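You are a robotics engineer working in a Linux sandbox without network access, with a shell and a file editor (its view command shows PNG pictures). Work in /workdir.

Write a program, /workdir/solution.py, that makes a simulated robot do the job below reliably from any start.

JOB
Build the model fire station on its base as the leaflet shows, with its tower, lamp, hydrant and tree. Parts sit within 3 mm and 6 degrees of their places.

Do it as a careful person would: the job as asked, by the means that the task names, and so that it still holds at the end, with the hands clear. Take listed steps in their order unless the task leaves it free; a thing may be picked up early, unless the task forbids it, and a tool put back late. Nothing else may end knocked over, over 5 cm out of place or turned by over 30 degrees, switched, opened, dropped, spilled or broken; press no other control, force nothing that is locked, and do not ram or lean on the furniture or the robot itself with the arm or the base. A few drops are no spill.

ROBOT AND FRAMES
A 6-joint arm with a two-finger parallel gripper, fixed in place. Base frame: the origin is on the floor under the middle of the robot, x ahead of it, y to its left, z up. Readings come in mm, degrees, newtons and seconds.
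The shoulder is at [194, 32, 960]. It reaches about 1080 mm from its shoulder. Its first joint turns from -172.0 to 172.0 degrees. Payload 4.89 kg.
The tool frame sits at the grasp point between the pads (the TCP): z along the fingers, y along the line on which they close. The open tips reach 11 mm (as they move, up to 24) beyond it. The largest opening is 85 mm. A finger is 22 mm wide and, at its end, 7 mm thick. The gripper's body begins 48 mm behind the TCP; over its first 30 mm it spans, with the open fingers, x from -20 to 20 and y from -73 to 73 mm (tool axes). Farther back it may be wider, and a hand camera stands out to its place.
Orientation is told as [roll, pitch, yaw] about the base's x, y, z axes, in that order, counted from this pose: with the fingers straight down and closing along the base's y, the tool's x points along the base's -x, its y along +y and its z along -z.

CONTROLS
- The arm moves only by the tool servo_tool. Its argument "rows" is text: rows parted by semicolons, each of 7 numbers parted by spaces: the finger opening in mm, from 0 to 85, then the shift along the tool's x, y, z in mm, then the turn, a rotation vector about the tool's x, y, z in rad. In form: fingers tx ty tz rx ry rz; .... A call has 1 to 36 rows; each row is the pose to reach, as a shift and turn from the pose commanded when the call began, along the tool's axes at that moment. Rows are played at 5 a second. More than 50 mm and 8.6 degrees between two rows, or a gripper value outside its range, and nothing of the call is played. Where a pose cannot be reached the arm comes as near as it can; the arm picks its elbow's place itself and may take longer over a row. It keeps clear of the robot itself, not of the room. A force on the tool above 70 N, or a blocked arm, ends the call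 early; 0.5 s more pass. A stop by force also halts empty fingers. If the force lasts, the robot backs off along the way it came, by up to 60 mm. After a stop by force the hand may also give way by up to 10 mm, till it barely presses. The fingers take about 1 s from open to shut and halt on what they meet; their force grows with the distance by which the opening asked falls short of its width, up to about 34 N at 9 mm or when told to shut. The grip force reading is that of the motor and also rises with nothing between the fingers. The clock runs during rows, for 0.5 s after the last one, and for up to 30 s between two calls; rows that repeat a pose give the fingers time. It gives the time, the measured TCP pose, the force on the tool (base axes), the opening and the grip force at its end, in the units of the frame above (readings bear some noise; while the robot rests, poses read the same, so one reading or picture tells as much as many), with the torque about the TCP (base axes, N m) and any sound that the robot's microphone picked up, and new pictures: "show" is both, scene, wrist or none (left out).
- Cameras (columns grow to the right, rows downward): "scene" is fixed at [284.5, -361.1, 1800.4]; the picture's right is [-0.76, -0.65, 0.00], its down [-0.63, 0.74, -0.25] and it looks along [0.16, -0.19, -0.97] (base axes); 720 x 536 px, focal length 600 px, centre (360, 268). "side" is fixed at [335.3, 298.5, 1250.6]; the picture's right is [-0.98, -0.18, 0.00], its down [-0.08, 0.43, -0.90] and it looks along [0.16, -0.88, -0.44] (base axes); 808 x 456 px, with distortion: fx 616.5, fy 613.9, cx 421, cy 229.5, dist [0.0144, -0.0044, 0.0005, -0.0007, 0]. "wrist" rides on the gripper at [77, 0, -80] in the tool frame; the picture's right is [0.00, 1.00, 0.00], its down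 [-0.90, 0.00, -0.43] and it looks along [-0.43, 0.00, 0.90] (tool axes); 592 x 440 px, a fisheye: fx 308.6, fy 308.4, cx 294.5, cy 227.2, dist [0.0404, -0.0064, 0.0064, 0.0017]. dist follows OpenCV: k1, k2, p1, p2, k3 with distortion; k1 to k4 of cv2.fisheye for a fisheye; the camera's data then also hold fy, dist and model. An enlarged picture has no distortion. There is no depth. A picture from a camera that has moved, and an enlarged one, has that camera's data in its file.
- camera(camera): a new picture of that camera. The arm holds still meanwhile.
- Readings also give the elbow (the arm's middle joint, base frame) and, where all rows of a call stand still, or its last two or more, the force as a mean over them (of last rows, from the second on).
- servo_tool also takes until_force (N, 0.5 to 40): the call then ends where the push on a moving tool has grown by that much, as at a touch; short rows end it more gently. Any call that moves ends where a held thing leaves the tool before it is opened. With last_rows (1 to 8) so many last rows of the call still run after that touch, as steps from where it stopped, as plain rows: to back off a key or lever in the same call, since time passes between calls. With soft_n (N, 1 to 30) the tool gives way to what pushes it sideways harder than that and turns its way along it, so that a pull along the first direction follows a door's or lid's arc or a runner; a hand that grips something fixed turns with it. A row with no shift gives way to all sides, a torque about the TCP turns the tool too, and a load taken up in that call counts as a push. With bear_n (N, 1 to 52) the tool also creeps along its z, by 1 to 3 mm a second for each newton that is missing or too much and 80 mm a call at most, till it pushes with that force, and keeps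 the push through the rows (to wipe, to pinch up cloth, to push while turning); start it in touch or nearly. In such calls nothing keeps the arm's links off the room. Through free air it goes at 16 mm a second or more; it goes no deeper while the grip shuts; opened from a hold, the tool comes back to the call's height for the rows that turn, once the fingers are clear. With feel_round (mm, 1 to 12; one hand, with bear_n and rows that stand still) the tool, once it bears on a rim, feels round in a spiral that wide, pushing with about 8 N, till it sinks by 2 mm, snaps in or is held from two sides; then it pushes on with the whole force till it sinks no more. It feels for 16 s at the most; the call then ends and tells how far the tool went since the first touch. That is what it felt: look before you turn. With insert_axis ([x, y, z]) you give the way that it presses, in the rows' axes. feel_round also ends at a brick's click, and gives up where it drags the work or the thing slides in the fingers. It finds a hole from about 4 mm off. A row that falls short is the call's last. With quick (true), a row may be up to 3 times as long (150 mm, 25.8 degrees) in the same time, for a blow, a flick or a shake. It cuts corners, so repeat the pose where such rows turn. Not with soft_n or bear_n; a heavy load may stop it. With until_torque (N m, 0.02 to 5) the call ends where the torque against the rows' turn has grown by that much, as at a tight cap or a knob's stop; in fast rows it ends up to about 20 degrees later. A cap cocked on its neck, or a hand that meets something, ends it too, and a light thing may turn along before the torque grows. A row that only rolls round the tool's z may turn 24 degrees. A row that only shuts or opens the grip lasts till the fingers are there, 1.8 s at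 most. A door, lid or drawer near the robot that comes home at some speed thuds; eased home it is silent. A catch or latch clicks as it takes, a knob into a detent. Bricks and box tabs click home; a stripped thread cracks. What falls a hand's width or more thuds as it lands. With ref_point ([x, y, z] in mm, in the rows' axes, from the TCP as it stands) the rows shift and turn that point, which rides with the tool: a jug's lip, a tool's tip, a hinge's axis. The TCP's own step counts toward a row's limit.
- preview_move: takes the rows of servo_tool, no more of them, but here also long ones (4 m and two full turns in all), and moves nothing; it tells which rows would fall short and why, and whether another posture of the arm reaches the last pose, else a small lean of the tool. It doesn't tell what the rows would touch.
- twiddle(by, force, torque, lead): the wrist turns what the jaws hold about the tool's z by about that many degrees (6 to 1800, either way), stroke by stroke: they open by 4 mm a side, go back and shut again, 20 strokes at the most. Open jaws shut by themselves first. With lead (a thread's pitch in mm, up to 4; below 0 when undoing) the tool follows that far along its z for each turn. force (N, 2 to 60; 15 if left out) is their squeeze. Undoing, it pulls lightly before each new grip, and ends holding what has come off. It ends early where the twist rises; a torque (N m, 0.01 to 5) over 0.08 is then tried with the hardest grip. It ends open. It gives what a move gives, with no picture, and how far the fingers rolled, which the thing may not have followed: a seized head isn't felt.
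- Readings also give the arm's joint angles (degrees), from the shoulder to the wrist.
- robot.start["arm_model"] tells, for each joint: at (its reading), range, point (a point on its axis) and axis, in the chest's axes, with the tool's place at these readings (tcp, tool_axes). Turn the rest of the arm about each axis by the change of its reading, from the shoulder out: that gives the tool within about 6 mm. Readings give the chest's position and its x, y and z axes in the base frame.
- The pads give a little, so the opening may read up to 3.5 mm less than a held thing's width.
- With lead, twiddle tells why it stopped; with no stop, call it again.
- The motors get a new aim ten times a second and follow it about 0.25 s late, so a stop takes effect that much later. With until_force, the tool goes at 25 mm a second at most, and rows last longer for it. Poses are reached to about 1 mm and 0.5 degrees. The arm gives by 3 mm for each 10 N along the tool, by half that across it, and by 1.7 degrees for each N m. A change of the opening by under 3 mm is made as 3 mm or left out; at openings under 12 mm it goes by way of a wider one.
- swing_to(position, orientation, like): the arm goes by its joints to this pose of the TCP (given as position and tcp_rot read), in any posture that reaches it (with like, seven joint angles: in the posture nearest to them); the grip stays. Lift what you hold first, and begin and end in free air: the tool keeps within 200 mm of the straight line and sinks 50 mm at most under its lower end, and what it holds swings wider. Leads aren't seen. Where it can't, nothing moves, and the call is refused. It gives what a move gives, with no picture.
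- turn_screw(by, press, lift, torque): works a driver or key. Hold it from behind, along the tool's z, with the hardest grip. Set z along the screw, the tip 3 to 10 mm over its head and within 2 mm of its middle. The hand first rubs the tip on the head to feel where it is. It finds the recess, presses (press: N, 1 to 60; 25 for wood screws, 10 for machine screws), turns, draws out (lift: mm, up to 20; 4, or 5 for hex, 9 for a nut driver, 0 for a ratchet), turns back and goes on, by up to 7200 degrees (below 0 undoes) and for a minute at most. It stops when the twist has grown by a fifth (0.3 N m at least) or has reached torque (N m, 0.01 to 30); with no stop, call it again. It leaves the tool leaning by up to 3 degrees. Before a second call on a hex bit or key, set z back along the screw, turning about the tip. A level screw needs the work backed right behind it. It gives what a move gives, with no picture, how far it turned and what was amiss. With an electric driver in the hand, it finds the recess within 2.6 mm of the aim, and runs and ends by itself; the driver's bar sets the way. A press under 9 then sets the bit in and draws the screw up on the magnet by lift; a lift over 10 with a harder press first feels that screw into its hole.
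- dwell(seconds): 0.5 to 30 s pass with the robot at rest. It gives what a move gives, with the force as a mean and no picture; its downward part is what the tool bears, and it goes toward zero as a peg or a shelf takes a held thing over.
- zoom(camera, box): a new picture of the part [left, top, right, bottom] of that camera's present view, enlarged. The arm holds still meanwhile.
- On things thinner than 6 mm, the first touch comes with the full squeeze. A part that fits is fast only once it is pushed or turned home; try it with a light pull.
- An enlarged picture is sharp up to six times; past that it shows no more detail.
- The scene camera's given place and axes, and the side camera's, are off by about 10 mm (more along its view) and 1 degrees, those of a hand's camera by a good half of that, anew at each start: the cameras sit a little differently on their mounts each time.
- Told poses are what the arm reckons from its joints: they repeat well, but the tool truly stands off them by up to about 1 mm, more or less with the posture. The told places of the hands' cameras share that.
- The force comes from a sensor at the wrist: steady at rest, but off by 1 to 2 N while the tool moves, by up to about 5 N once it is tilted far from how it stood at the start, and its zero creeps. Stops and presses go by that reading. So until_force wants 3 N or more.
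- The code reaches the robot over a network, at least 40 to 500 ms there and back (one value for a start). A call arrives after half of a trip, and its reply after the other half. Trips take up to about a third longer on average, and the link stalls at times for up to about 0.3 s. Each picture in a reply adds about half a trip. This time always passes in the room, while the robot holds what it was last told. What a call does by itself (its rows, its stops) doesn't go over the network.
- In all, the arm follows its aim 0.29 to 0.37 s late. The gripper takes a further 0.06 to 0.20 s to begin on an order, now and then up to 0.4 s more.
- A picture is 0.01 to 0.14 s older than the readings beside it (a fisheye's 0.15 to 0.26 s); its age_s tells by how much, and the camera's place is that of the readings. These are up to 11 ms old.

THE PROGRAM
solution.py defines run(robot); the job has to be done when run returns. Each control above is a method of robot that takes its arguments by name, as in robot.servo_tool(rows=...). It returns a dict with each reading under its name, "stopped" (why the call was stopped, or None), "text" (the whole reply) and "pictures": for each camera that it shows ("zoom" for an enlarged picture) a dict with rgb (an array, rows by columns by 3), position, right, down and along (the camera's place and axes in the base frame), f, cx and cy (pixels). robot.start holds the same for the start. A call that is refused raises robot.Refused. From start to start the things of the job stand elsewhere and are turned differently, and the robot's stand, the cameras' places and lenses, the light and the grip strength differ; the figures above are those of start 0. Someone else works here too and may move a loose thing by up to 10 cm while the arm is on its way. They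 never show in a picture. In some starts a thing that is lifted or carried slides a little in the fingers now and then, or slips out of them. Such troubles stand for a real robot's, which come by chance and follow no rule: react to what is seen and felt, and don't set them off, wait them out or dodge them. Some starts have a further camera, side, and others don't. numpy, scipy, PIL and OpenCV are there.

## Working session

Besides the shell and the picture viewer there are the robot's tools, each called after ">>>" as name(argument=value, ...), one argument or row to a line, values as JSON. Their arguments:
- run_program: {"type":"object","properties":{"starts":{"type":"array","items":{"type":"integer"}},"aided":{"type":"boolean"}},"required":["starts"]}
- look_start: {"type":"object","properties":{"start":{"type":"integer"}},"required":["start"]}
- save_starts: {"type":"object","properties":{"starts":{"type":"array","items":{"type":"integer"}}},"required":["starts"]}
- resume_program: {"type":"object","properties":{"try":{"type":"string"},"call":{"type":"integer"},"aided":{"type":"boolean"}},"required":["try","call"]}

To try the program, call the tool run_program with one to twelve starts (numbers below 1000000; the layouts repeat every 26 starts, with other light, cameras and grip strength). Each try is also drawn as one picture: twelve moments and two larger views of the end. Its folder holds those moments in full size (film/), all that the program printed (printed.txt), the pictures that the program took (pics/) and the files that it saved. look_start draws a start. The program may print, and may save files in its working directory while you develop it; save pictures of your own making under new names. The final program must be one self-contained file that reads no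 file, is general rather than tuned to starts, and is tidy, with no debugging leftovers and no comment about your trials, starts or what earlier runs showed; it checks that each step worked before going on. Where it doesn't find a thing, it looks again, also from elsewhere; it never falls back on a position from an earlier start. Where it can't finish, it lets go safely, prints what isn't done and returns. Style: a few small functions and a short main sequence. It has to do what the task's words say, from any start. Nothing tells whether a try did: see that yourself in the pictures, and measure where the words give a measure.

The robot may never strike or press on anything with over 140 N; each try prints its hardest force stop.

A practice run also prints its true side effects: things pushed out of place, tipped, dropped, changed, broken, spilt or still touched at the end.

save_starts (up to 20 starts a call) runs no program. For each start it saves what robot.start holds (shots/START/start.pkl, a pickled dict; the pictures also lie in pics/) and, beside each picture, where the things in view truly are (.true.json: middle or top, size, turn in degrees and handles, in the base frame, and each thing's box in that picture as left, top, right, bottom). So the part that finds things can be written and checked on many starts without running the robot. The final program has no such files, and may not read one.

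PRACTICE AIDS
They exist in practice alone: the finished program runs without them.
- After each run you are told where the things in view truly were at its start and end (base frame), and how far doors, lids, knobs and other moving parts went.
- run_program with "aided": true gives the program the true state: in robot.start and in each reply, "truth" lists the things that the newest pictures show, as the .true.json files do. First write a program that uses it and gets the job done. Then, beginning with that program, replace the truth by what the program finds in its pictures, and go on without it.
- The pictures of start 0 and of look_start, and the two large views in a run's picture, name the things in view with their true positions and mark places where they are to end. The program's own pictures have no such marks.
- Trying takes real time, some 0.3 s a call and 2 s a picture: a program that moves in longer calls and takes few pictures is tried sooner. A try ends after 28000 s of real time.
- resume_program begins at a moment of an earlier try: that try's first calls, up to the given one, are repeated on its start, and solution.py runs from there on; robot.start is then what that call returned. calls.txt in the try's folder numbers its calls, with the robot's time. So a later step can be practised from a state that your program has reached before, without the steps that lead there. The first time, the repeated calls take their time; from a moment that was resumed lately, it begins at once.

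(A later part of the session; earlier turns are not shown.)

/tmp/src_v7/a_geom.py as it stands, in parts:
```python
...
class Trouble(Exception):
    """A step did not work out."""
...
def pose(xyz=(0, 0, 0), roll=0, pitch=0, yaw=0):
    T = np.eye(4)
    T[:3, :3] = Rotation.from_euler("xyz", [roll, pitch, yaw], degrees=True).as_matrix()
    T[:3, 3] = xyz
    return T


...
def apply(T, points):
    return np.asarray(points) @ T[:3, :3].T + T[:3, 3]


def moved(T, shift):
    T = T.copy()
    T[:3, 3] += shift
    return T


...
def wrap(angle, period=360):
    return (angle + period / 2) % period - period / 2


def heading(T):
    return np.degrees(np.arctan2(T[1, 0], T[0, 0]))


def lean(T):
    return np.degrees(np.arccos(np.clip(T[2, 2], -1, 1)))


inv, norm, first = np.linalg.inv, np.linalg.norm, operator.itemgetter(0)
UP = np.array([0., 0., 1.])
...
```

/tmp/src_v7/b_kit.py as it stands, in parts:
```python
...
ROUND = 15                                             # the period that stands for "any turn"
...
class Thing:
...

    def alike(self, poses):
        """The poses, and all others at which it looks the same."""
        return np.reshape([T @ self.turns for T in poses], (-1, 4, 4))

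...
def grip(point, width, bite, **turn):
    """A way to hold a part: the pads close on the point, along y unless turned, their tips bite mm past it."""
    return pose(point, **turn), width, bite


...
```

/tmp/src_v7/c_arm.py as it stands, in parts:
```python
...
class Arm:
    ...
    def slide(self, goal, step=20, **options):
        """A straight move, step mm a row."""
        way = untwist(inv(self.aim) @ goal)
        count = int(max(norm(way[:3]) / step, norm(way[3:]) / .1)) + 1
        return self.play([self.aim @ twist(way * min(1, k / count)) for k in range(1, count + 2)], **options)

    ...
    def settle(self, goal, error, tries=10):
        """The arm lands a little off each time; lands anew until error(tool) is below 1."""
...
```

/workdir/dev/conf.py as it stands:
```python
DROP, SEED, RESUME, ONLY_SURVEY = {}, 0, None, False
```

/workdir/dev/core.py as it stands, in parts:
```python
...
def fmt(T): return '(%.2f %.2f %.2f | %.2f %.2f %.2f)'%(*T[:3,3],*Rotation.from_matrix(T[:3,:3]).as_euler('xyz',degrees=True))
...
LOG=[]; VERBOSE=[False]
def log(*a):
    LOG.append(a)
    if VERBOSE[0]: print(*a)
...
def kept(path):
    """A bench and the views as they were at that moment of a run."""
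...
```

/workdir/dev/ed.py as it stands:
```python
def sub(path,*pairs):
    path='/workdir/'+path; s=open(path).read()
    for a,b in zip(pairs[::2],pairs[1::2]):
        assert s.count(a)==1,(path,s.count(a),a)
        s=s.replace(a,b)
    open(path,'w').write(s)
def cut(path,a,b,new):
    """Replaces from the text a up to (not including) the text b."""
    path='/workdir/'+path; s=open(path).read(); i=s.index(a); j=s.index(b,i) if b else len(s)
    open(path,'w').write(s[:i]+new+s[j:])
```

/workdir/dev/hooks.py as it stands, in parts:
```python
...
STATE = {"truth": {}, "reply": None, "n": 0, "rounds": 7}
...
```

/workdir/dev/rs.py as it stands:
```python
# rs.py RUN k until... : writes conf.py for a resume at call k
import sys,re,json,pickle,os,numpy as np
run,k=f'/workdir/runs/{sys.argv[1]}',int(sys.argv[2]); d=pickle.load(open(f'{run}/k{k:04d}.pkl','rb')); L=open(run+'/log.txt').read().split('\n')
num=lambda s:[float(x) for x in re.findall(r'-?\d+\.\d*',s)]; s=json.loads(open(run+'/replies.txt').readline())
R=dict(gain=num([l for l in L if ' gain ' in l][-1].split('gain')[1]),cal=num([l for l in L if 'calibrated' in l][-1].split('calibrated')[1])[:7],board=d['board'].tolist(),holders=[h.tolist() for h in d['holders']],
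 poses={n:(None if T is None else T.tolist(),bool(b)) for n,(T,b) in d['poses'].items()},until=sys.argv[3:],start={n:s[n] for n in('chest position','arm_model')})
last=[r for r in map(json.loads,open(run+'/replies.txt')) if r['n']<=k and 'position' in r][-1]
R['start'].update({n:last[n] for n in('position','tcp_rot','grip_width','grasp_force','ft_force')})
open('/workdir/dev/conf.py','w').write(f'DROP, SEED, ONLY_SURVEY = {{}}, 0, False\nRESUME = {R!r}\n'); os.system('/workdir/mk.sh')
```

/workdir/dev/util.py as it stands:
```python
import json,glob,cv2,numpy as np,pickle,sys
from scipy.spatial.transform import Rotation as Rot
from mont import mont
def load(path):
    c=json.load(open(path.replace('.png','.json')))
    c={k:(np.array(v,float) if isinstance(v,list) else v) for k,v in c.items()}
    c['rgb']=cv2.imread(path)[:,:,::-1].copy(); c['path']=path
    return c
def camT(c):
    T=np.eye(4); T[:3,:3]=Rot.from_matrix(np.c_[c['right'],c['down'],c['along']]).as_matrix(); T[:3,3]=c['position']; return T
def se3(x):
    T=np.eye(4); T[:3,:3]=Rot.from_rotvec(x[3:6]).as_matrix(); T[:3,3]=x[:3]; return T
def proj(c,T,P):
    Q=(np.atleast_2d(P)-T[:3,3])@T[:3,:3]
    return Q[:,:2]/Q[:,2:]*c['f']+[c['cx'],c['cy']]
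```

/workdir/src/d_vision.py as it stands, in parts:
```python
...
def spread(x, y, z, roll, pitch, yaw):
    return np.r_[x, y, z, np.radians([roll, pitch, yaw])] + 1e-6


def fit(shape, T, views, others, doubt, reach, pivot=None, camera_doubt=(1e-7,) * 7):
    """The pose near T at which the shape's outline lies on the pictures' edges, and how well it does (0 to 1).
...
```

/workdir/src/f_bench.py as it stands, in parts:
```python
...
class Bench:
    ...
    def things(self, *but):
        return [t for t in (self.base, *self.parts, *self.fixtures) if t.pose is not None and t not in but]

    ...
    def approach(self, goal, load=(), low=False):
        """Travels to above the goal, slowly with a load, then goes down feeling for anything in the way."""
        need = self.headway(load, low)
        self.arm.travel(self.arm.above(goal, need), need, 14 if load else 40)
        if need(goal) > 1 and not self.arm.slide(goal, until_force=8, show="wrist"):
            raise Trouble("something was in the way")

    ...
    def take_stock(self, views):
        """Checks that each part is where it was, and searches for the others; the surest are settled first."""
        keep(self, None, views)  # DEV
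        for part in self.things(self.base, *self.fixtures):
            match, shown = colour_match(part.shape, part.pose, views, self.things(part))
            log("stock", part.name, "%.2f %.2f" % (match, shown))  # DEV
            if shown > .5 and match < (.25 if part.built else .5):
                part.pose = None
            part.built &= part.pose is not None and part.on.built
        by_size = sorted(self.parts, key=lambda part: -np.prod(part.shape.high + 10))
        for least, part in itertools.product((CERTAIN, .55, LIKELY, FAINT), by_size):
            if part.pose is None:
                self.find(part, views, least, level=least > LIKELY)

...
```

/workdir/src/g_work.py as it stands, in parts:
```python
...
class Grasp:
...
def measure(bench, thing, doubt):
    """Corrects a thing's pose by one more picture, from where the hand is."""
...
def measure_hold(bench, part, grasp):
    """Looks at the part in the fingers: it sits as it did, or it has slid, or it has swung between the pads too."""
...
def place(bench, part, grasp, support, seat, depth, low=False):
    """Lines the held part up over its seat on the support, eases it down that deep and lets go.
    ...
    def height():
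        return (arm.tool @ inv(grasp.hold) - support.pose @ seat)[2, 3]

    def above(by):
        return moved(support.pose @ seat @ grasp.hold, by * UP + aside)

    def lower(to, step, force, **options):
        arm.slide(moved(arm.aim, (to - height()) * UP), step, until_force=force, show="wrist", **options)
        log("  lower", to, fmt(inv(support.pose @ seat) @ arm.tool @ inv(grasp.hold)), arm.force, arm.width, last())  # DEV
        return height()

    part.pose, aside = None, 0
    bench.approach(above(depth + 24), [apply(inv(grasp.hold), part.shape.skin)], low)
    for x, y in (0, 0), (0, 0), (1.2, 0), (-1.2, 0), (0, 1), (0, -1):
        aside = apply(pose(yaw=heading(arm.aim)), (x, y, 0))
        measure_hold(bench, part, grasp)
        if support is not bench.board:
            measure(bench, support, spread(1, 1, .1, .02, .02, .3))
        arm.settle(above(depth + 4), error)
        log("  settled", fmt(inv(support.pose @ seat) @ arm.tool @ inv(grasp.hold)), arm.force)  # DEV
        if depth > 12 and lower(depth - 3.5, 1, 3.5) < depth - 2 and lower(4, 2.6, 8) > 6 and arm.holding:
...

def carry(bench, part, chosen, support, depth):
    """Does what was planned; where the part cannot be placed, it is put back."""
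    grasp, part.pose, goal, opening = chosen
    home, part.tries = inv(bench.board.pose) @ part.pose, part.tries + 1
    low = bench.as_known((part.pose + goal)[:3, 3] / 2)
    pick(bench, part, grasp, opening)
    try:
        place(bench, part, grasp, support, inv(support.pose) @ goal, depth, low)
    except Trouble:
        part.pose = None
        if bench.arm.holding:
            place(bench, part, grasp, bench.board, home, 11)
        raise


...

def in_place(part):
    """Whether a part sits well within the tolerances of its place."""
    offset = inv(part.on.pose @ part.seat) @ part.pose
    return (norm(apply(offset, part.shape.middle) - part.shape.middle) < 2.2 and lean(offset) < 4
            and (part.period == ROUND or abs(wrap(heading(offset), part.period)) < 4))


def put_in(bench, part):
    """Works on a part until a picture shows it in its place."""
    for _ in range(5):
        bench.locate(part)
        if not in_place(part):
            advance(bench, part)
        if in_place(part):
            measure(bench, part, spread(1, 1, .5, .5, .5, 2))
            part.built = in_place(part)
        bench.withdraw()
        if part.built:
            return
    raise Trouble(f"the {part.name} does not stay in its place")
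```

View /workdir/dev/v.png

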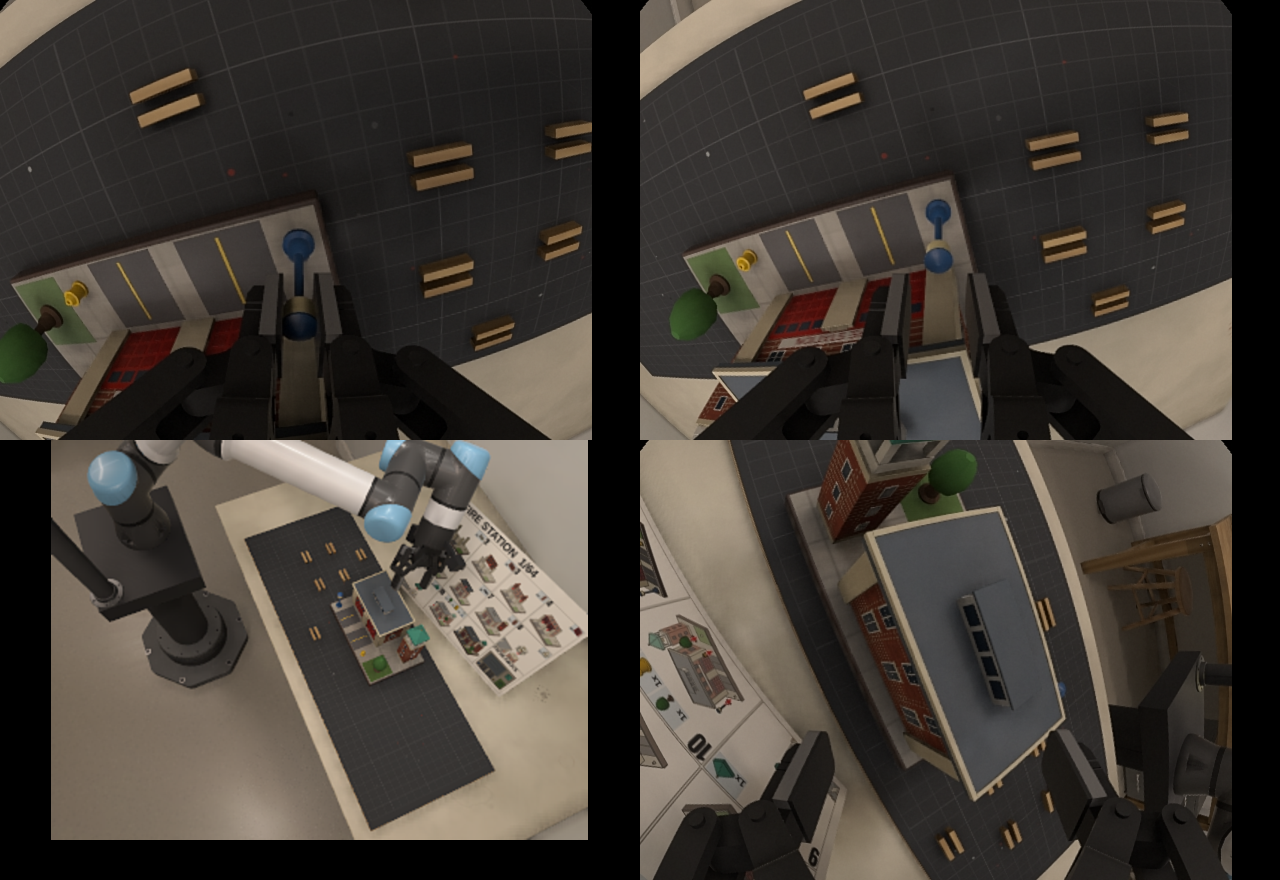

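```bash
cd /workdir/dev; cat > t22.py <<'E'
# measuring built parts in the last overview
from core import *
for run in sorted(glob.glob('../runs/%s*'%sys.argv[1])):
    f=sorted(glob.glob(run+'/k*.pkl'))[-1]; b,by,views,d=kept(f); out=[]; t0=time.time()
    if d['thing']: continue
    for p in b.parts[6:]:
        if not p.built: continue
        T,q=fit(p.shape,p.pose,views,b.things(p),spread(2,2,3,3,3,3),8)
        o=inv(p.on.pose@p.seat)@T; old=p.pose; p.pose=T; ok=in_place(p); p.pose=old
        out.append('%s%s %.1f %.1f q%.2f'%('' if ok else '**',p.name[:4],norm(apply(o,p.shape.middle)-p.shape.middle),lean(o),q))
    print(run[8:],'|'.join(out))
E
python3 t22.py 044 & python3 t22.py 041 > /tmp/o.txt; wait; cat /tmp/o.txt; grep -h "plan lamp" ../runs/04[014]*/log.txt ../runs/035*/log.txt | grep "180.00 0.00 180.00" | sed 's/.* \(-\?[0-9]*\)\.[0-9]*).*/\1/' | sort -n | xargs
```

```text
044_start299 roof 0.4 0.0 q0.80|towe 0.4 0.2 q0.80|belf 1.1 0.4 q0.76|spir 0.7 0.6 q0.86|tree 0.4 0.1 q0.81|hydr 0.7 0.8 q0.73|lamp 0.3 0.1 q0.77
044_start303 roof 0.5 0.1 q0.87|towe 0.2 0.0 q0.84|belf 1.6 0.2 q0.74|spir 0.8 0.7 q0.80|tree 0.4 0.3 q0.76|hydr 0.9 0.2 q0.74|lamp 0.2 0.1 q0.76
044_start312 roof 0.5 0.2 q0.83|towe 0.4 0.1 q0.89|belf 0.7 0.7 q0.84|spir 0.5 0.5 q0.81|tree 0.4 0.2 q0.82|hydr 0.7 1.2 q0.74|lamp 0.3 0.1 q0.80
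044_start313 roof 0.5 0.2 q0.78|towe 0.8 0.1 q0.84|belf 1.0 1.2 q0.74|spir 0.6 0.2 q0.84|tree 0.4 0.4 q0.75|hydr 0.6 1.7 q0.72|lamp 0.3 0.1 q0.78
044_start315 **roof 3.4 3.8 q0.69|towe 0.4 0.1 q0.83|belf 1.1 1.4 q0.73|spir 0.6 0.1 q0.87|tree 0.5 0.2 q0.77|hydr 1.2 1.3 q0.72|lamp 0.5 0.1 q0.81
044_start316 roof 0.5 0.1 q0.84|towe 0.6 0.1 q0.79|belf 1.8 2.2 q0.76|spir 1.0 0.7 q0.74|tree 0.3 0.3 q0.77|hydr 1.0 2.1 q0.75|lamp 0.2 0.2 q0.71
044_start317 roof 0.3 0.2 q0.76|towe 0.6 0.2 q0.79|belf 1.5 0.5 q0.66|spir 0.7 0.4 q0.84|tree 0.4 0.6 q0.81|hydr 0.5 0.6 q0.76|lamp 0.5 0.2 q0.76
044_start319 roof 0.6 0.1 q0.75|towe 0.5 0.1 q0.84|belf 1.5 1.4 q0.79|spir 0.9 0.5 q0.77|tree 0.3 0.2 q0.80|hydr 0.6 1.3 q0.71|lamp 0.6 0.2 q0.77
044_start320 roof 0.4 0.3 q0.80|towe 0.4 0.1 q0.88|belf 1.0 0.8 q0.77|spir 0.6 1.5 q0.71|tree 0.6 0.0 q0.79|hydr 1.0 0.2 q0.76|lamp 0.4 0.1 q0.74
044_start321 roof 0.2 0.1 q0.77|towe 0.7 0.1 q0.89|belf 0.9 0.8 q0.84|spir 0.8 0.5 q0.83|tree 0.2 0.1 q0.85|hydr 0.7 1.2 q0.77|lamp 0.5 0.0 q0.81
041_start294 roof 0.8 0.5 q0.79|towe 0.8 0.2 q0.81|belf 2.0 2.9 q0.87|spir 1.1 0.3 q0.73|tree 0.4 0.4 q0.86|hydr 1.5 3.9 q0.85|lamp 0.7 0.1 q0.79
041_start299 roof 0.5 0.1 q0.74|towe 0.5 0.1 q0.83|belf 1.5 0.7 q0.78|spir 0.8 1.3 q0.79|tree 0.2 0.2 q0.83|hydr 0.3 1.4 q0.75|lamp 0.6 0.1 q0.78
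041_start300 roof 0.4 0.2 q0.80|towe 0.2 0.0 q0.82|belf 2.0 2.2 q0.75|spir 1.5 0.5 q0.74|tree 0.3 0.1 q0.80|hydr 1.0 3.2 q0.73|lamp 0.1 0.1 q0.78
041_start301 roof 1.0 0.2 q0.60|towe 0.6 0.1 q0.85|belf 1.1 1.7 q0.74|spir 0.5 0.8 q0.71|tree 0.6 0.2 q0.79|hydr 0.8 0.4 q0.72|lamp 0.7 0.2 q0.73
041_start302 roof 0.5 0.1 q0.94|towe 0.3 0.4 q0.82|belf 1.2 1.3 q0.62|spir 1.2 0.5 q0.70|tree 0.4 0.3 q0.80|hydr 1.1 2.0 q0.73|lamp 0.6 0.2 q0.75
041_start303 roof 0.4 0.1 q0.85|towe 1.1 0.3 q0.84|belf 1.5 2.1 q0.83|spir 0.7 0.7 q0.82|tree 0.6 0.3 q0.77|**hydr 0.5 4.5 q0.78|lamp 0.8 0.2 q0.77
041_start304 roof 0.7 0.2 q0.88|towe 0.3 0.2 q0.85|**belf 2.3 2.9 q0.84|spir 1.1 0.5 q0.78|tree 1.6 0.2 q0.82|hydr 1.0 3.4 q0.80|lamp 0.6 0.1 q0.78
041_start305 roof 0.5 0.2 q0.82|towe 0.3 0.2 q0.81|belf 1.6 1.8 q0.82|spir 0.5 0.6 q0.78|tree 0.6 0.4 q0.76|**hydr 0.9 4.9 q0.75|lamp 0.5 0.1 q0.77
041_start306 roof 0.7 0.3 q0.80|towe 0.5 0.2 q0.81|belf 2.1 1.0 q0.80|spir 1.6 0.5 q0.66|tree 1.0 0.5 q0.74|hydr 1.5 1.9 q0.75|lamp 1.1 0.2 q0.76
041_start307 roof 0.5 0.4 q0.84|towe 0.5 0.3 q0.86|belf 1.2 2.5 q0.85|spir 0.6 0.3 q0.76|tree 0.5 0.0 q0.83|**hydr 0.8 4.6 q0.79|lamp 0.4 0.1 q0.79
041_start308 roof 0.9 0.1 q0.64|towe 0.3 0.3 q0.86|belf 1.3 1.1 q0.72|spir 0.4 1.0 q0.90|tree 0.6 0.1 q0.82|hydr 0.8 1.6 q0.77|lamp 0.7 0.4 q0.75
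041_start309 roof 0.6 0.2 q0.83|towe 0.6 0.1 q0.87|belf 1.2 2.0 q0.86|spir 0.9 0.1 q0.71|tree 0.6 0.1 q0.87|hydr 1.2 2.9 q0.81|lamp 0.3 0.1 q0.79
-43 -31 -30 -30 -30 -30 -29 -29 -29 -29 -29 -29 -29 -29 -28 -24 -15 -15 -15 -15 -14 -14 -14 -14 -13 -0 -0 -0 -0 -0 -0 -0 0 0 0 0 0 0 0 0 1
```

```bash
cd /workdir/dev; for r in ../runs/044_*; do grep stock $r/log.txt | tail -13 | awk '$(NF-1)<.6{printf "%s %s %s; ", $4,$(NF-1),$NF}'; echo; done; python3 - <<'E'
from ed import *
cut('src/g_work.py','def in_place(part):','def put_in(','')
sub('src/g_work.py','''        if not in_place(part):
''','''        if not part.in_place(part.pose):
''','''        if in_place(part):
''','''        if part.in_place(part.pose):
''','part.built = in_place(part)','part.built = part.in_place(part.pose)')
sub('src/b_kit.py','''    def alike(self, poses):
''','''    def in_place(self, T):
        """Whether at this pose it is well within the tolerances of its place."""
        offset = inv(self.on.pose @ self.seat) @ T
        return (norm(apply(offset, self.shape.middle) - self.shape.middle) < 2.2 and lean(offset) < 4
                and (self.period == ROUND or abs(wrap(heading(offset), self.period)) < 4))

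    def alike(self, poses):
''')
sub('src/f_bench.py','''            if shown > .5 and match < (.25 if part.built else .5):
                part.pose = None
            part.built &= part.pose is not None and part.on.built
''','''            if shown > .5 and match < (.2 if part.built else .5):
                part.pose = None
            part.built &= part.pose is not None and part.on.built
            if part.built and part not in self.walls:   # what sits on pegs may have ridden up
                T, _ = fit(part.shape, part.pose, views, self.things(part), spread(2, 2, 3, 3, 3, 3), 8)
                part.built = part.in_place(T)
                if not part.built or ALARM and STATE.setdefault("alarm", STATE["n"]) == STATE["n"]: part.built = False; log("RODE UP", part.name)  # DEV
''')
cut('src/g_work.py','    part.pose, aside = None, 0\n','def carry(','''    def goes_home():
        if not arm.slide(above(depth + 4), 4, until_force=5):
            return False
        arm.settle(above(depth + 4), error)
        log("  settled", fmt(inv(support.pose @ seat) @ arm.tool @ inv(grasp.hold)), arm.force)  # DEV
        if depth > 12 and lower(depth - 3.5, 1, 3.5) < depth - 2 and lower(4, 2.6, 8) > 6 and arm.holding:
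            lower(4, 1, 10, soft_n=1)   # it binds in the slots, so the hand gives way to them
            arm.aim = arm.tool
        return height() < 20 and lower(-6, .9, 5) < (20 if depth > 12 else 2.5)   # slots guide it the rest of the way

    part.pose, aside = None, 0
    bench.approach(above(depth + 24), [apply(inv(grasp.hold), part.shape.skin)], low)
    for x, y in (0, 0), (0, 0), (1.2, 0), (-1.2, 0), (0, 1), (0, -1):
        aside = apply(pose(yaw=heading(arm.aim)), (x, y, 0))
        measure_hold(bench, part, grasp)
        if support is not bench.board:
            measure(bench, support, spread(1, 1, .1, .02, .02, .3))
        if goes_home() and arm.holding:
            bench.robot.dwell(seconds=1.5)   # the arm comes to rest
            part.pose = moved(support.pose @ seat, UP * height() * (height() > 2.5))
            arm.grip(grasp.loose)
            arm.slide(moved(arm.aim, 45 * UP), 8, show="wrist")
            return
        arm.slide(moved(arm.aim, max(8, depth + 16 - height()) * UP), 6, show="wrist")
    raise Trouble(f"the {part.name} does not go down onto its place")


''')
sub('dev/rs.py',"ONLY_SURVEY = {{}}, 0, False","ONLY_SURVEY, ALARM = {{}}, 0, False, False")
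sub('dev/core.py',"LOG=[];","ALARM=False; LOG=[];")
E
echo 'DROP, SEED, RESUME, ONLY_SURVEY, ALARM = {}, 0, None, False, True' > conf.py; cd ..; ./mk.sh; awk 'length>120 && !/# DEV$/' src/*.py
```

```text
long 0.00 0.00; 
long 0.00 0.00; 
long 0.00 0.00; 
long 0.00 0.00; 
long 0.00 0.00; 
long 0.00 0.00; left 0.21 0.29; right 0.24 0.04; name 0.00 0.00; 
long 0.00 0.00; 
long 0.00 0.00; 
long 0.00 0.00; 
long 0.00 0.00; 
1468 solution.py
```

>>> run_program(
  starts=[322,323,324,326,327,328,330,331,332,333],
  aided=true,
)

```text
start 322: the program ran to its end; ended at 1285 s after 558 calls; force stops 0; side effects: none; picture: runs/045_start322/film.png
truly, at the start (base frame, mm): diorama base middle [494.0, -512.0, 803.0], turned -90.0 degrees; long brick wall middle [566.0, -267.0, 790.0], turned -90.0 degrees; short brick wall middle [491.0, -312.0, 790.0], turned -90.0 degrees; short brick wall middle [492.0, -212.0, 790.0], turned -90.0 degrees; red bay door middle [414.0, -312.0, 774.0], turned -90.0 degrees; red bay door middle [415.0, -212.0, 774.0], turned -90.0 degrees; name wall middle [341.0, -447.0, 764.0], turned -90.0 degrees; station roof middle [487.0, -847.0, 761.0], turned 125.0 degrees; hose tower middle [300.0, -836.0, 803.0], turned 94.0 degrees; belfry middle [280.0, -747.0, 767.0], turned -1.0 degrees; green spire middle [292.0, -564.0, 765.0], turned 107.0 degrees; street lamp middle [293.0, -633.0, 782.0], turned -137.0 degrees; hydrant middle [291.0, -304.0, 757.0], turned -129.0 degrees; model tree middle [378.0, -453.0, 783.0], turned 74.0 degrees; black work board middle [436.0, -512.0, 749.0], turned -90.0 degrees
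truly, at the end (base frame, mm): diorama base middle [515.0, -596.0, 803.0], turned -89.0 degrees; long brick wall middle [577.0, -560.0, 810.0], turned -89.0 degrees; short brick wall middle [537.0, -491.0, 810.0], turned 1.0 degrees; short brick wall middle [539.0, -631.0, 810.0], turned 1.0 degrees; red bay door middle [499.0, -527.0, 794.0], turned -89.0 degrees; red bay door middle [500.0, -597.0, 794.0], turned -89.0 degrees; name wall middle [499.0, -561.0, 836.0], turned -89.0 degrees; station roof middle [538.0, -561.0, 865.0], turned 91.0 degrees; hose tower middle [558.0, -688.0, 823.0], turned -179.0 degrees; belfry middle [559.0, -688.0, 891.0], turned 1.0 degrees; green spire middle [559.0, -688.0, 920.0], turned 91.0 degrees; street lamp middle [453.0, -485.0, 802.0], turned -46.0 degrees; hydrant middle [453.0, -641.0, 777.0], turned 8.0 degrees; model tree middle [472.0, -693.0, 803.0], turned -58.0 degrees; black work board middle [436.0, -512.0, 749.0], turned -90.0 degrees; leaflet middle [725.0, -537.0, 873.0], turned -91.0 degrees
Looking again: the arm was stopped on its way, or lost what it held
Not done: nothing

start 323: the program ran to its end; ended at 1149 s after 468 calls; force stops 0; side effects: none; picture: runs/045_start323/film.png
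truly, at the start (base frame, mm): diorama base middle [545.0, -545.0, 803.0], turned -89.0 degrees; long brick wall middle [613.0, -299.0, 790.0], turned -89.0 degrees; short brick wall middle [539.0, -345.0, 790.0], turned -89.0 degrees; short brick wall middle [537.0, -245.0, 790.0], turned -89.0 degrees; red bay door middle [462.0, -346.0, 774.0], turned -89.0 degrees; red bay door middle [460.0, -246.0, 774.0], turned -89.0 degrees; name wall middle [391.0, -482.0, 764.0], turned -89.0 degrees; station roof middle [587.0, -784.0, 761.0], turned -96.0 degrees; hose tower middle [344.0, -645.0, 803.0], turned -24.0 degrees; belfry middle [376.0, -893.0, 767.0], turned -65.0 degrees; green spire middle [422.0, -790.0, 765.0], turned -55.0 degrees; street lamp middle [498.0, -871.0, 782.0], turned -36.0 degrees; hydrant middle [495.0, -776.0, 757.0], turned 144.0 degrees; model tree middle [351.0, -422.0, 783.0], turned 22.0 degrees; black work board middle [487.0, -546.0, 749.0], turned -89.0 degrees
truly, at the end (base frame, mm): diorama base middle [545.0, -545.0, 803.0], turned -89.0 degrees; long brick wall middle [606.0, -509.0, 810.0], turned -89.0 degrees; short brick wall middle [567.0, -439.0, 810.0], turned 1.0 degrees; short brick wall middle [569.0, -579.0, 810.0], turned 1.0 degrees; red bay door middle [529.0, -475.0, 794.0], turned -89.0 degrees; red bay door middle [530.0, -545.0, 794.0], turned -89.0 degrees; name wall middle [530.0, -510.0, 836.0], turned -89.0 degrees; station roof middle [568.0, -510.0, 865.0], turned -89.0 degrees; hose tower middle [589.0, -636.0, 823.0], turned 1.0 degrees; belfry middle [588.0, -636.0, 891.0], turned -179.0 degrees; green spire middle [588.0, -636.0, 920.0], turned 1.0 degrees; street lamp middle [483.0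, -434.0, 802.0], turned 19.0 degrees; hydrant middle [484.0, -589.0, 777.0], turned -159.0 degrees; model tree middle [503.0, -642.0, 803.0], turned -14.0 degrees; black work board middle [487.0, -546.0, 749.0], turned -89.0 degrees; leaflet middle [793.0, -454.0, 873.0], turned -94.0 degrees
Looking again: the belfry is not where it was
Not done: nothing

start 324: the program ran to its end; ended at 1210 s after 500 calls; force stops 0; side effects: none; picture: runs/045_start324/film.png
truly, at the start (base frame, mm): diorama base middle [549.0, -447.0, 803.0], turned -90.0 degrees; long brick wall middle [621.0, -202.0, 790.0], turned -90.0 degrees; short brick wall middle [546.0, -247.0, 790.0], turned -90.0 degrees; short brick wall middle [546.0, -147.0, 790.0], turned -90.0 degrees; red bay door middle [469.0, -247.0, 774.0], turned -90.0 degrees; red bay door middle [469.0, -147.0, 774.0], turned -90.0 degrees; name wall middle [396.0, -383.0, 764.0], turned -90.0 degrees; station roof middle [592.0, -697.0, 761.0], turned -87.0 degrees; hose tower middle [358.0, -571.0, 803.0], turned 92.0 degrees; belfry middle [396.0, -786.0, 767.0], turned -157.0 degrees; green spire middle [368.0, -650.0, 765.0], turned -118.0 degrees; street lamp middle [374.0, -185.0, 782.0], turned -55.0 degrees; hydrant middle [323.0, -728.0, 757.0], turned 168.0 degrees; model tree middle [347.0, -469.0, 783.0], turned -21.0 degrees
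truly, at the end (base frame, mm): diorama base middle [549.0, -447.0, 803.0], turned -90.0 degrees; long brick wall middle [612.0, -413.0, 810.0], turned -90.0 degrees; short brick wall middle [573.0, -342.0, 810.0], turned 0.0 degrees; short brick wall middle [573.0, -483.0, 810.0], turned 0.0 degrees; red bay door middle [534.0, -378.0, 794.0], turned -90.0 degrees; red bay door middle [534.0, -448.0, 794.0], turned -90.0 degrees; name wall middle [534.0, -413.0, 836.0], turned -90.0 degrees; station roof middle [573.0, -412.0, 865.0], turned -90.0 degrees; hose tower middle [592.0, -539.0, 823.0], turned 90.0 degrees; belfry middle [592.0, -539.0, 891.0], turned 90.0 degrees; green spire middle [592.0, -539.0, 920.0], turned -90.0 degrees; street lamp middle [489.0, -335.0, 802.0], turned -97.0 degrees; hydrant middle [488.0, -491.0, 777.0], turned -38.0 degrees; model tree middle [505.0, -544.0, 803.0], turned -129.0 degrees; black work board middle [491.0, -447.0, 749.0], turned -90.0 degrees; leaflet middle [791.0, -417.0, 873.0], turned -90.0 degrees
Not done: nothing

start 326: the program ran to its end; ended at 1549 s after 631 calls; force stops 0; side effects: none; picture: runs/045_start326/film.png
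truly, at the start (base frame, mm): diorama base middle [597.0, -347.0, 803.0], turned -90.0 degrees; long brick wall middle [669.0, -102.0, 790.0], turned -90.0 degrees; short brick wall middle [594.0, -147.0, 790.0], turned -90.0 degrees; short brick wall middle [594.0, -47.0, 790.0], turned -90.0 degrees; red bay door middle [517.0, -147.0, 774.0], turned -90.0 degrees; red bay door middle [517.0, -47.0, 774.0], turned -90.0 degrees; name wall middle [444.0, -282.0, 764.0], turned -90.0 degrees; station roof middle [704.0, -644.0, 761.0], turned -14.0 degrees; hose tower middle [556.0, -533.0, 803.0], turned 32.0 degrees; belfry middle [480.0, -383.0, 767.0], turned 67.0 degrees; green spire middle [454.0, -457.0, 765.0], turned 77.0 degrees; street lamp middle [360.0, -527.0, 774.0], turned -64.0 degrees; hydrant middle [408.0, -285.0, 757.0], turned 159.0 degrees; model tree middle [423.0, -649.0, 783.0], turned 112.0 degrees; black work board middle [539.0, -347.0, 749.0], turned -90.0 degrees; leaflet middle [853.0, -254.0, 873.0], turned -93.0 degrees
truly, at the end (base frame, mm): diorama base middle [597.0, -347.0, 803.0], turned -90.0 degrees; long brick wall middle [659.0, -312.0, 810.0], turned -90.0 degrees; short brick wall middle [620.0, -242.0, 810.0], turned 0.0 degrees; short brick wall middle [620.0, -382.0, 810.0], turned 0.0 degrees; red bay door middle [582.0, -277.0, 794.0], turned -90.0 degrees; red bay door middle [582.0, -347.0, 794.0], turned 90.0 degrees; name wall middle [582.0, -312.0, 836.0], turned -90.0 degrees; station roof middle [620.0, -312.0, 865.0], turned -90.0 degrees; hose tower middle [639.0, -439.0, 823.0], turned 0.0 degrees; belfry middle [639.0, -438.0, 891.0], turned 0.0 degrees; green spire middle [639.0, -438.0, 920.0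], turned 90.0 degrees; street lamp middle [537.0, -235.0, 802.0], turned -78.0 degrees; hydrant middle [535.0, -391.0, 777.0], turned 130.0 degrees; model tree middle [553.0, -443.0, 803.0], turned -132.0 degrees; black work board middle [539.0, -347.0, 749.0], turned -90.0 degrees; leaflet middle [853.0, -254.0, 873.0], turned -93.0 degrees
Looking again: the arm was stopped on its way, or lost what it held
Looking again: the right door does not go down onto its place
Not done: nothing

start 327: the program ran to its end; ended at 1360 s after 507 calls; force stops 0; side effects: none; picture: runs/045_start327/film.png
truly, at the start (base frame, mm): diorama base middle [601.0, -385.0, 803.0], turned -90.0 degrees; long brick wall middle [674.0, -141.0, 790.0], turned -90.0 degrees; short brick wall middle [599.0, -185.0, 790.0], turned -90.0 degrees; short brick wall middle [599.0, -85.0, 790.0], turned -90.0 degrees; red bay door middle [522.0, -185.0, 774.0], turned -90.0 degrees; red bay door middle [522.0, -85.0, 774.0], turned -90.0 degrees; name wall middle [448.0, -319.0, 764.0], turned -90.0 degrees; station roof middle [705.0, -704.0, 761.0], turned 174.0 degrees; hose tower middle [396.0, -734.0, 803.0], turned 124.0 degrees; belfry middle [510.0, -720.0, 767.0], turned 108.0 degrees; green spire middle [537.0, -644.0, 765.0], turned 29.0 degrees; street lamp middle [388.0, -528.0, 782.0], turned -78.0 degrees; hydrant middle [363.0, -388.0, 749.0], turned -161.0 degrees; model tree middle [454.0, -479.0, 783.0], turned 24.0 degrees; black work board middle [543.0, -385.0, 749.0], turned -90.0 degrees
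truly, at the end (base frame, mm): diorama base middle [601.0, -385.0, 803.0], turned -90.0 degrees; long brick wall middle [663.0, -351.0, 810.0], turned -90.0 degrees; short brick wall middle [625.0, -280.0, 810.0], turned 0.0 degrees; short brick wall middle [624.0, -421.0, 810.0], turned 0.0 degrees; red bay door middle [586.0, -315.0, 794.0], turned -90.0 degrees; red bay door middle [586.0, -385.0, 794.0], turned -90.0 degrees; name wall middle [586.0, -350.0, 836.0], turned -90.0 degrees; station roof middle [624.0, -351.0, 865.0], turned 90.0 degrees; hose tower middle [642.0, -477.0, 823.0], turned 180.0 degrees; belfry middle [642.0, -477.0, 891.0], turned 90.0 degrees; green spire middle [642.0, -477.0, 920.0], turned 0.0 degrees; street lamp middle [541.0, -273.0, 802.0], turned -22.0 degrees; hydrant middle [539.0, -429.0, 777.0], turned -170.0 degrees; model tree middle [556.0, -481.0, 803.0], turned -155.0 degrees; black work board middle [543.0, -385.0, 749.0], turned -90.0 degrees; leaflet middle [869.0, -364.0, 873.0], turned -96.0 degrees
Not done: nothing

start 328: the program ran to its end; ended at 2026 s after 661 calls; force stops 0; side effects: none; picture: runs/045_start328/film.png
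truly, at the start (base frame, mm): diorama base middle [656.0, -356.0, 803.0], turned 77.0 degrees; long brick wall middle [719.0, -102.0, 790.0], turned -90.0 degrees; short brick wall middle [644.0, -147.0, 790.0], turned -90.0 degrees; short brick wall middle [644.0, -47.0, 790.0], turned -90.0 degrees; red bay door middle [567.0, -147.0, 774.0], turned -90.0 degrees; red bay door middle [567.0, -47.0, 774.0], turned -90.0 degrees; name wall middle [494.0, -282.0, 764.0], turned -90.0 degrees; station roof middle [734.0, -675.0, 761.0], turned 5.0 degrees; hose tower middle [498.0, -712.0, 803.0], turned 111.0 degrees; belfry middle [561.0, -597.0, 767.0], turned -179.0 degrees; green spire middle [409.0, -490.0, 763.0], turned 33.0 degrees; street lamp middle [470.0, -186.0, 782.0], turned 125.0 degrees; hydrant middle [409.0, -293.0, 746.0], turned 90.0 degrees; model tree middle [402.0, -610.0, 775.0], turned -98.0 degrees
truly, at the end (base frame, mm): diorama base middle [656.0, -356.0, 803.0], turned 77.0 degrees; long brick wall middle [587.0, -376.0, 810.0], turned -103.0 degrees; short brick wall middle [609.0, -453.0, 810.0], turned -13.0 degrees; short brick wall middle [641.0, -317.0, 810.0], turned -13.0 degrees; red bay door middle [655.0, -428.0, 794.0], turned -104.0 degrees; red bay door middle [671.0, -359.0, 794.0], turned -103.0 degrees; name wall middle [663.0, -394.0, 836.0], turned -103.0 degrees; station roof middle [625.0, -385.0, 865.0], turned -103.0 degrees; hose tower middle [636.0, -257.0, 823.0], turned 77.0 degrees; belfry middle [637.0, -257.0, 891.0], turned -103.0 degrees; green spire middle [637.0, -257.0, 920.0], turned 77.0 degrees; street lamp middle [689.0, -479.0, 802.0], turned -156.0 degrees; hydrant middle [409.0, -292.0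, 746.0], turned -85.0 degrees; model tree middle [721.0, -273.0, 803.0], turned 75.0 degrees; black work board middle [589.0, -347.0, 749.0], turned -90.0 degrees; leaflet middle [895.0, -374.0, 873.0], turned -87.0 degrees
Looking again: the hydrant does not stay in its place
GIVEN UP hydrant
Looking again: the hydrant does not stay in its place
Not done: nothing

start 330: the program ran to its end; ended at 1147 s after 491 calls; force stops 0; side effects: none; picture: runs/045_start330/film.png
truly, at the start (base frame, mm): diorama base middle [499.0, -452.0, 803.0], turned -90.0 degrees; long brick wall middle [572.0, -207.0, 790.0], turned -90.0 degrees; short brick wall middle [497.0, -252.0, 790.0], turned -90.0 degrees; short brick wall middle [497.0, -152.0, 790.0], turned -90.0 degrees; red bay door middle [420.0, -252.0, 774.0], turned -90.0 degrees; red bay door middle [420.0, -152.0, 774.0], turned -90.0 degrees; name wall middle [346.0, -386.0, 764.0], turned -90.0 degrees; station roof middle [597.0, -734.0, 761.0], turned -179.0 degrees; hose tower middle [287.0, -518.0, 803.0], turned 4.0 degrees; belfry middle [472.0, -680.0, 767.0], turned -107.0 degrees; green spire middle [275.0, -403.0, 765.0], turned -159.0 degrees; street lamp middle [341.0, -766.0, 782.0], turned 97.0 degrees; hydrant middle [464.0, -625.0, 757.0], turned -127.0 degrees; model tree middle [305.0, -624.0, 783.0], turned -17.0 degrees
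truly, at the end (base frame, mm): diorama base middle [499.0, -452.0, 803.0], turned -90.0 degrees; long brick wall middle [561.0, -418.0, 810.0], turned -90.0 degrees; short brick wall middle [523.0, -348.0, 810.0], turned 0.0 degrees; short brick wall middle [522.0, -487.0, 810.0], turned 0.0 degrees; red bay door middle [484.0, -382.0, 794.0], turned -91.0 degrees; red bay door middle [484.0, -452.0, 794.0], turned -90.0 degrees; name wall middle [484.0, -417.0, 836.0], turned -90.0 degrees; station roof middle [523.0, -417.0, 865.0], turned 90.0 degrees; hose tower middle [540.0, -544.0, 823.0], turned -90.0 degrees; belfry middle [540.0, -544.0, 891.0], turned 180.0 degrees; green spire middle [540.0, -544.0, 920.0], turned 180.0 degrees; street lamp middle [440.0, -340.0, 802.0], turned 102.0 degrees; hydrant middle [436.0, -496.0, 777.0], turned -165.0 degrees; model tree middle [454.0, -548.0, 803.0], turned -170.0 degrees; leaflet middle [775.0, -379.0, 873.0], turned -82.0 degrees; black work board middle [441.0, -452.0, 749.0], turned -90.0 degrees
Not done: nothing

start 331: the program ran to its end; ended at 1393 s after 549 calls; force stops 0; side effects: none; picture: runs/045_start331/film.png
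truly, at the start (base frame, mm): diorama base middle [491.0, -577.0, 803.0], turned -90.0 degrees; long brick wall middle [563.0, -332.0, 790.0], turned -90.0 degrees; short brick wall middle [488.0, -377.0, 790.0], turned -90.0 degrees; short brick wall middle [488.0, -277.0, 790.0], turned -90.0 degrees; red bay door middle [411.0, -377.0, 774.0], turned -90.0 degrees; red bay door middle [411.0, -277.0, 774.0], turned -90.0 degrees; name wall middle [338.0, -512.0, 764.0], turned -90.0 degrees; station roof middle [505.0, -926.0, 761.0], turned 85.0 degrees; hose tower middle [376.0, -917.0, 803.0], turned 14.0 degrees; belfry middle [394.0, -795.0, 767.0], turned 126.0 degrees; green spire middle [257.0, -770.0, 764.0], turned 133.0 degrees; street lamp middle [312.0, -293.0, 782.0], turned -10.0 degrees; hydrant middle [384.0, -543.0, 757.0], turned -33.0 degrees; model tree middle [460.0, -768.0, 783.0], turned -3.0 degrees
truly, at the end (base frame, mm): diorama base middle [491.0, -577.0, 803.0], turned -90.0 degrees; long brick wall middle [554.0, -542.0, 810.0], turned -90.0 degrees; short brick wall middle [515.0, -472.0, 810.0], turned 0.0 degrees; short brick wall middle [515.0, -612.0, 810.0], turned 0.0 degrees; red bay door middle [477.0, -507.0, 794.0], turned -90.0 degrees; red bay door middle [477.0, -577.0, 794.0], turned -90.0 degrees; name wall middle [476.0, -543.0, 836.0], turned -90.0 degrees; station roof middle [515.0, -542.0, 865.0], turned 90.0 degrees; hose tower middle [533.0, -669.0, 823.0], turned 0.0 degrees; belfry middle [533.0, -670.0, 891.0], turned -180.0 degrees; green spire middle [533.0, -670.0, 920.0], turned -180.0 degrees; street lamp middle [431.0, -465.0, 802.0], turned 36.0 degrees; hydrant middle [429.0, -621.0, 777.0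], turned -54.0 degrees; model tree middle [448.0, -673.0, 803.0], turned -76.0 degrees; black work board middle [433.0, -577.0, 749.0], turned -90.0 degrees; leaflet middle [765.0, -559.0, 873.0], turned -99.0 degrees
Looking again: the roof is not where it was
Not done: nothing

start 332: the program ran to its end; ended at 1362 s after 511 calls; force stops 0; side effects: none; picture: runs/045_start332/film.png
truly, at the start (base frame, mm): diorama base middle [598.0, -445.0, 803.0], turned -91.0 degrees; long brick wall middle [672.0, -201.0, 790.0], turned -91.0 degrees; short brick wall middle [597.0, -245.0, 790.0], turned -91.0 degrees; short brick wall middle [598.0, -145.0, 790.0], turned -91.0 degrees; red bay door middle [520.0, -244.0, 774.0], turned -91.0 degrees; red bay door middle [521.0, -144.0, 774.0], turned -91.0 degrees; name wall middle [446.0, -379.0, 764.0], turned -91.0 degrees; station roof middle [611.0, -758.0, 761.0], turned -78.0 degrees; hose tower middle [501.0, -819.0, 803.0], turned 101.0 degrees; belfry middle [356.0, -755.0, 765.0], turned 66.0 degrees; green spire middle [392.0, -573.0, 765.0], turned 179.0 degrees; street lamp middle [466.0, -757.0, 782.0], turned 90.0 degrees; hydrant middle [492.0, -320.0, 757.0], turned 49.0 degrees; model tree middle [377.0, -637.0, 783.0], turned 105.0 degrees
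truly, at the end (base frame, mm): diorama base middle [598.0, -445.0, 803.0], turned -91.0 degrees; long brick wall middle [660.0, -411.0, 810.0], turned -91.0 degrees; short brick wall middle [622.0, -341.0, 810.0], turned -1.0 degrees; short brick wall middle [621.0, -481.0, 810.0], turned -1.0 degrees; red bay door middle [584.0, -375.0, 794.0], turned -91.0 degrees; red bay door middle [583.0, -445.0, 794.0], turned -91.0 degrees; name wall middle [584.0, -410.0, 836.0], turned -91.0 degrees; station roof middle [622.0, -411.0, 865.0], turned -91.0 degrees; hose tower middle [639.0, -538.0, 823.0], turned 90.0 degrees; belfry middle [639.0, -538.0, 891.0], turned -1.0 degrees; green spire middle [639.0, -538.0, 920.0], turned 179.0 degrees; street lamp middle [539.0, -333.0, 802.0], turned 136.0 degrees; hydrant middle [536.0, -489.0, 777.0], turned 19.0 degrees; model tree middle [553.0, -541.0, 803.0], turned 98.0 degrees; black work board middle [540.0, -445.0, 749.0], turned -91.0 degrees; leaflet middle [863.0, -523.0, 873.0], turned -85.0 degrees
Not done: nothing

start 333: the program ran to its end; ended at 1326 s after 496 calls; force stops 0; side effects: none; picture: runs/045_start333/film.png
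truly, at the start (base frame, mm): diorama base middle [483.0, -429.0, 803.0], turned -89.0 degrees; long brick wall middle [552.0, -184.0, 790.0], turned -89.0 degrees; short brick wall middle [478.0, -229.0, 790.0], turned -89.0 degrees; short brick wall middle [477.0, -129.0, 790.0], turned -89.0 degrees; red bay door middle [401.0, -230.0, 774.0], turned -89.0 degrees; red bay door middle [400.0, -130.0, 774.0], turned -89.0 degrees; name wall middle [329.0, -366.0, 764.0], turned -89.0 degrees; station roof middle [527.0, -679.0, 761.0], turned -86.0 degrees; hose tower middle [310.0, -568.0, 803.0], turned -57.0 degrees; belfry middle [318.0, -486.0, 767.0], turned -78.0 degrees; green spire middle [415.0, -754.0, 765.0], turned -73.0 degrees; street lamp middle [446.0, -240.0, 782.0], turned 150.0 degrees; hydrant middle [420.0, -585.0, 757.0], turned -91.0 degrees; model tree middle [301.0, -634.0, 783.0], turned 13.0 degrees; black work board middle [425.0, -430.0, 749.0], turned -89.0 degrees
truly, at the end (base frame, mm): diorama base middle [483.0, -429.0, 803.0], turned -89.0 degrees; long brick wall middle [544.0, -393.0, 810.0], turned -89.0 degrees; short brick wall middle [505.0, -324.0, 810.0], turned 0.0 degrees; red bay door middle [467.0, -360.0, 794.0], turned 90.0 degrees; red bay door middle [468.0, -430.0, 794.0], turned -89.0 degrees; name wall middle [468.0, -395.0, 836.0], turned -89.0 degrees; station roof middle [506.0, -394.0, 865.0], turned -89.0 degrees; hose tower middle [525.0, -521.0, 823.0], turned 1.0 degrees; belfry middle [525.0, -521.0, 891.0], turned -179.0 degrees; green spire middle [525.0, -521.0, 920.0], turned -89.0 degrees; street lamp middle [421.0, -318.0, 802.0], turned -128.0 degrees; hydrant middle [421.0, -474.0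, 777.0], turned 149.0 degrees; model tree middle [440.0, -526.0, 803.0], turned -81.0 degrees; black work board middle [425.0, -430.0, 749.0], turned -89.0 degrees; leaflet middle [763.0, -498.0, 873.0], turned -89.0 degrees
Not done: nothing
```

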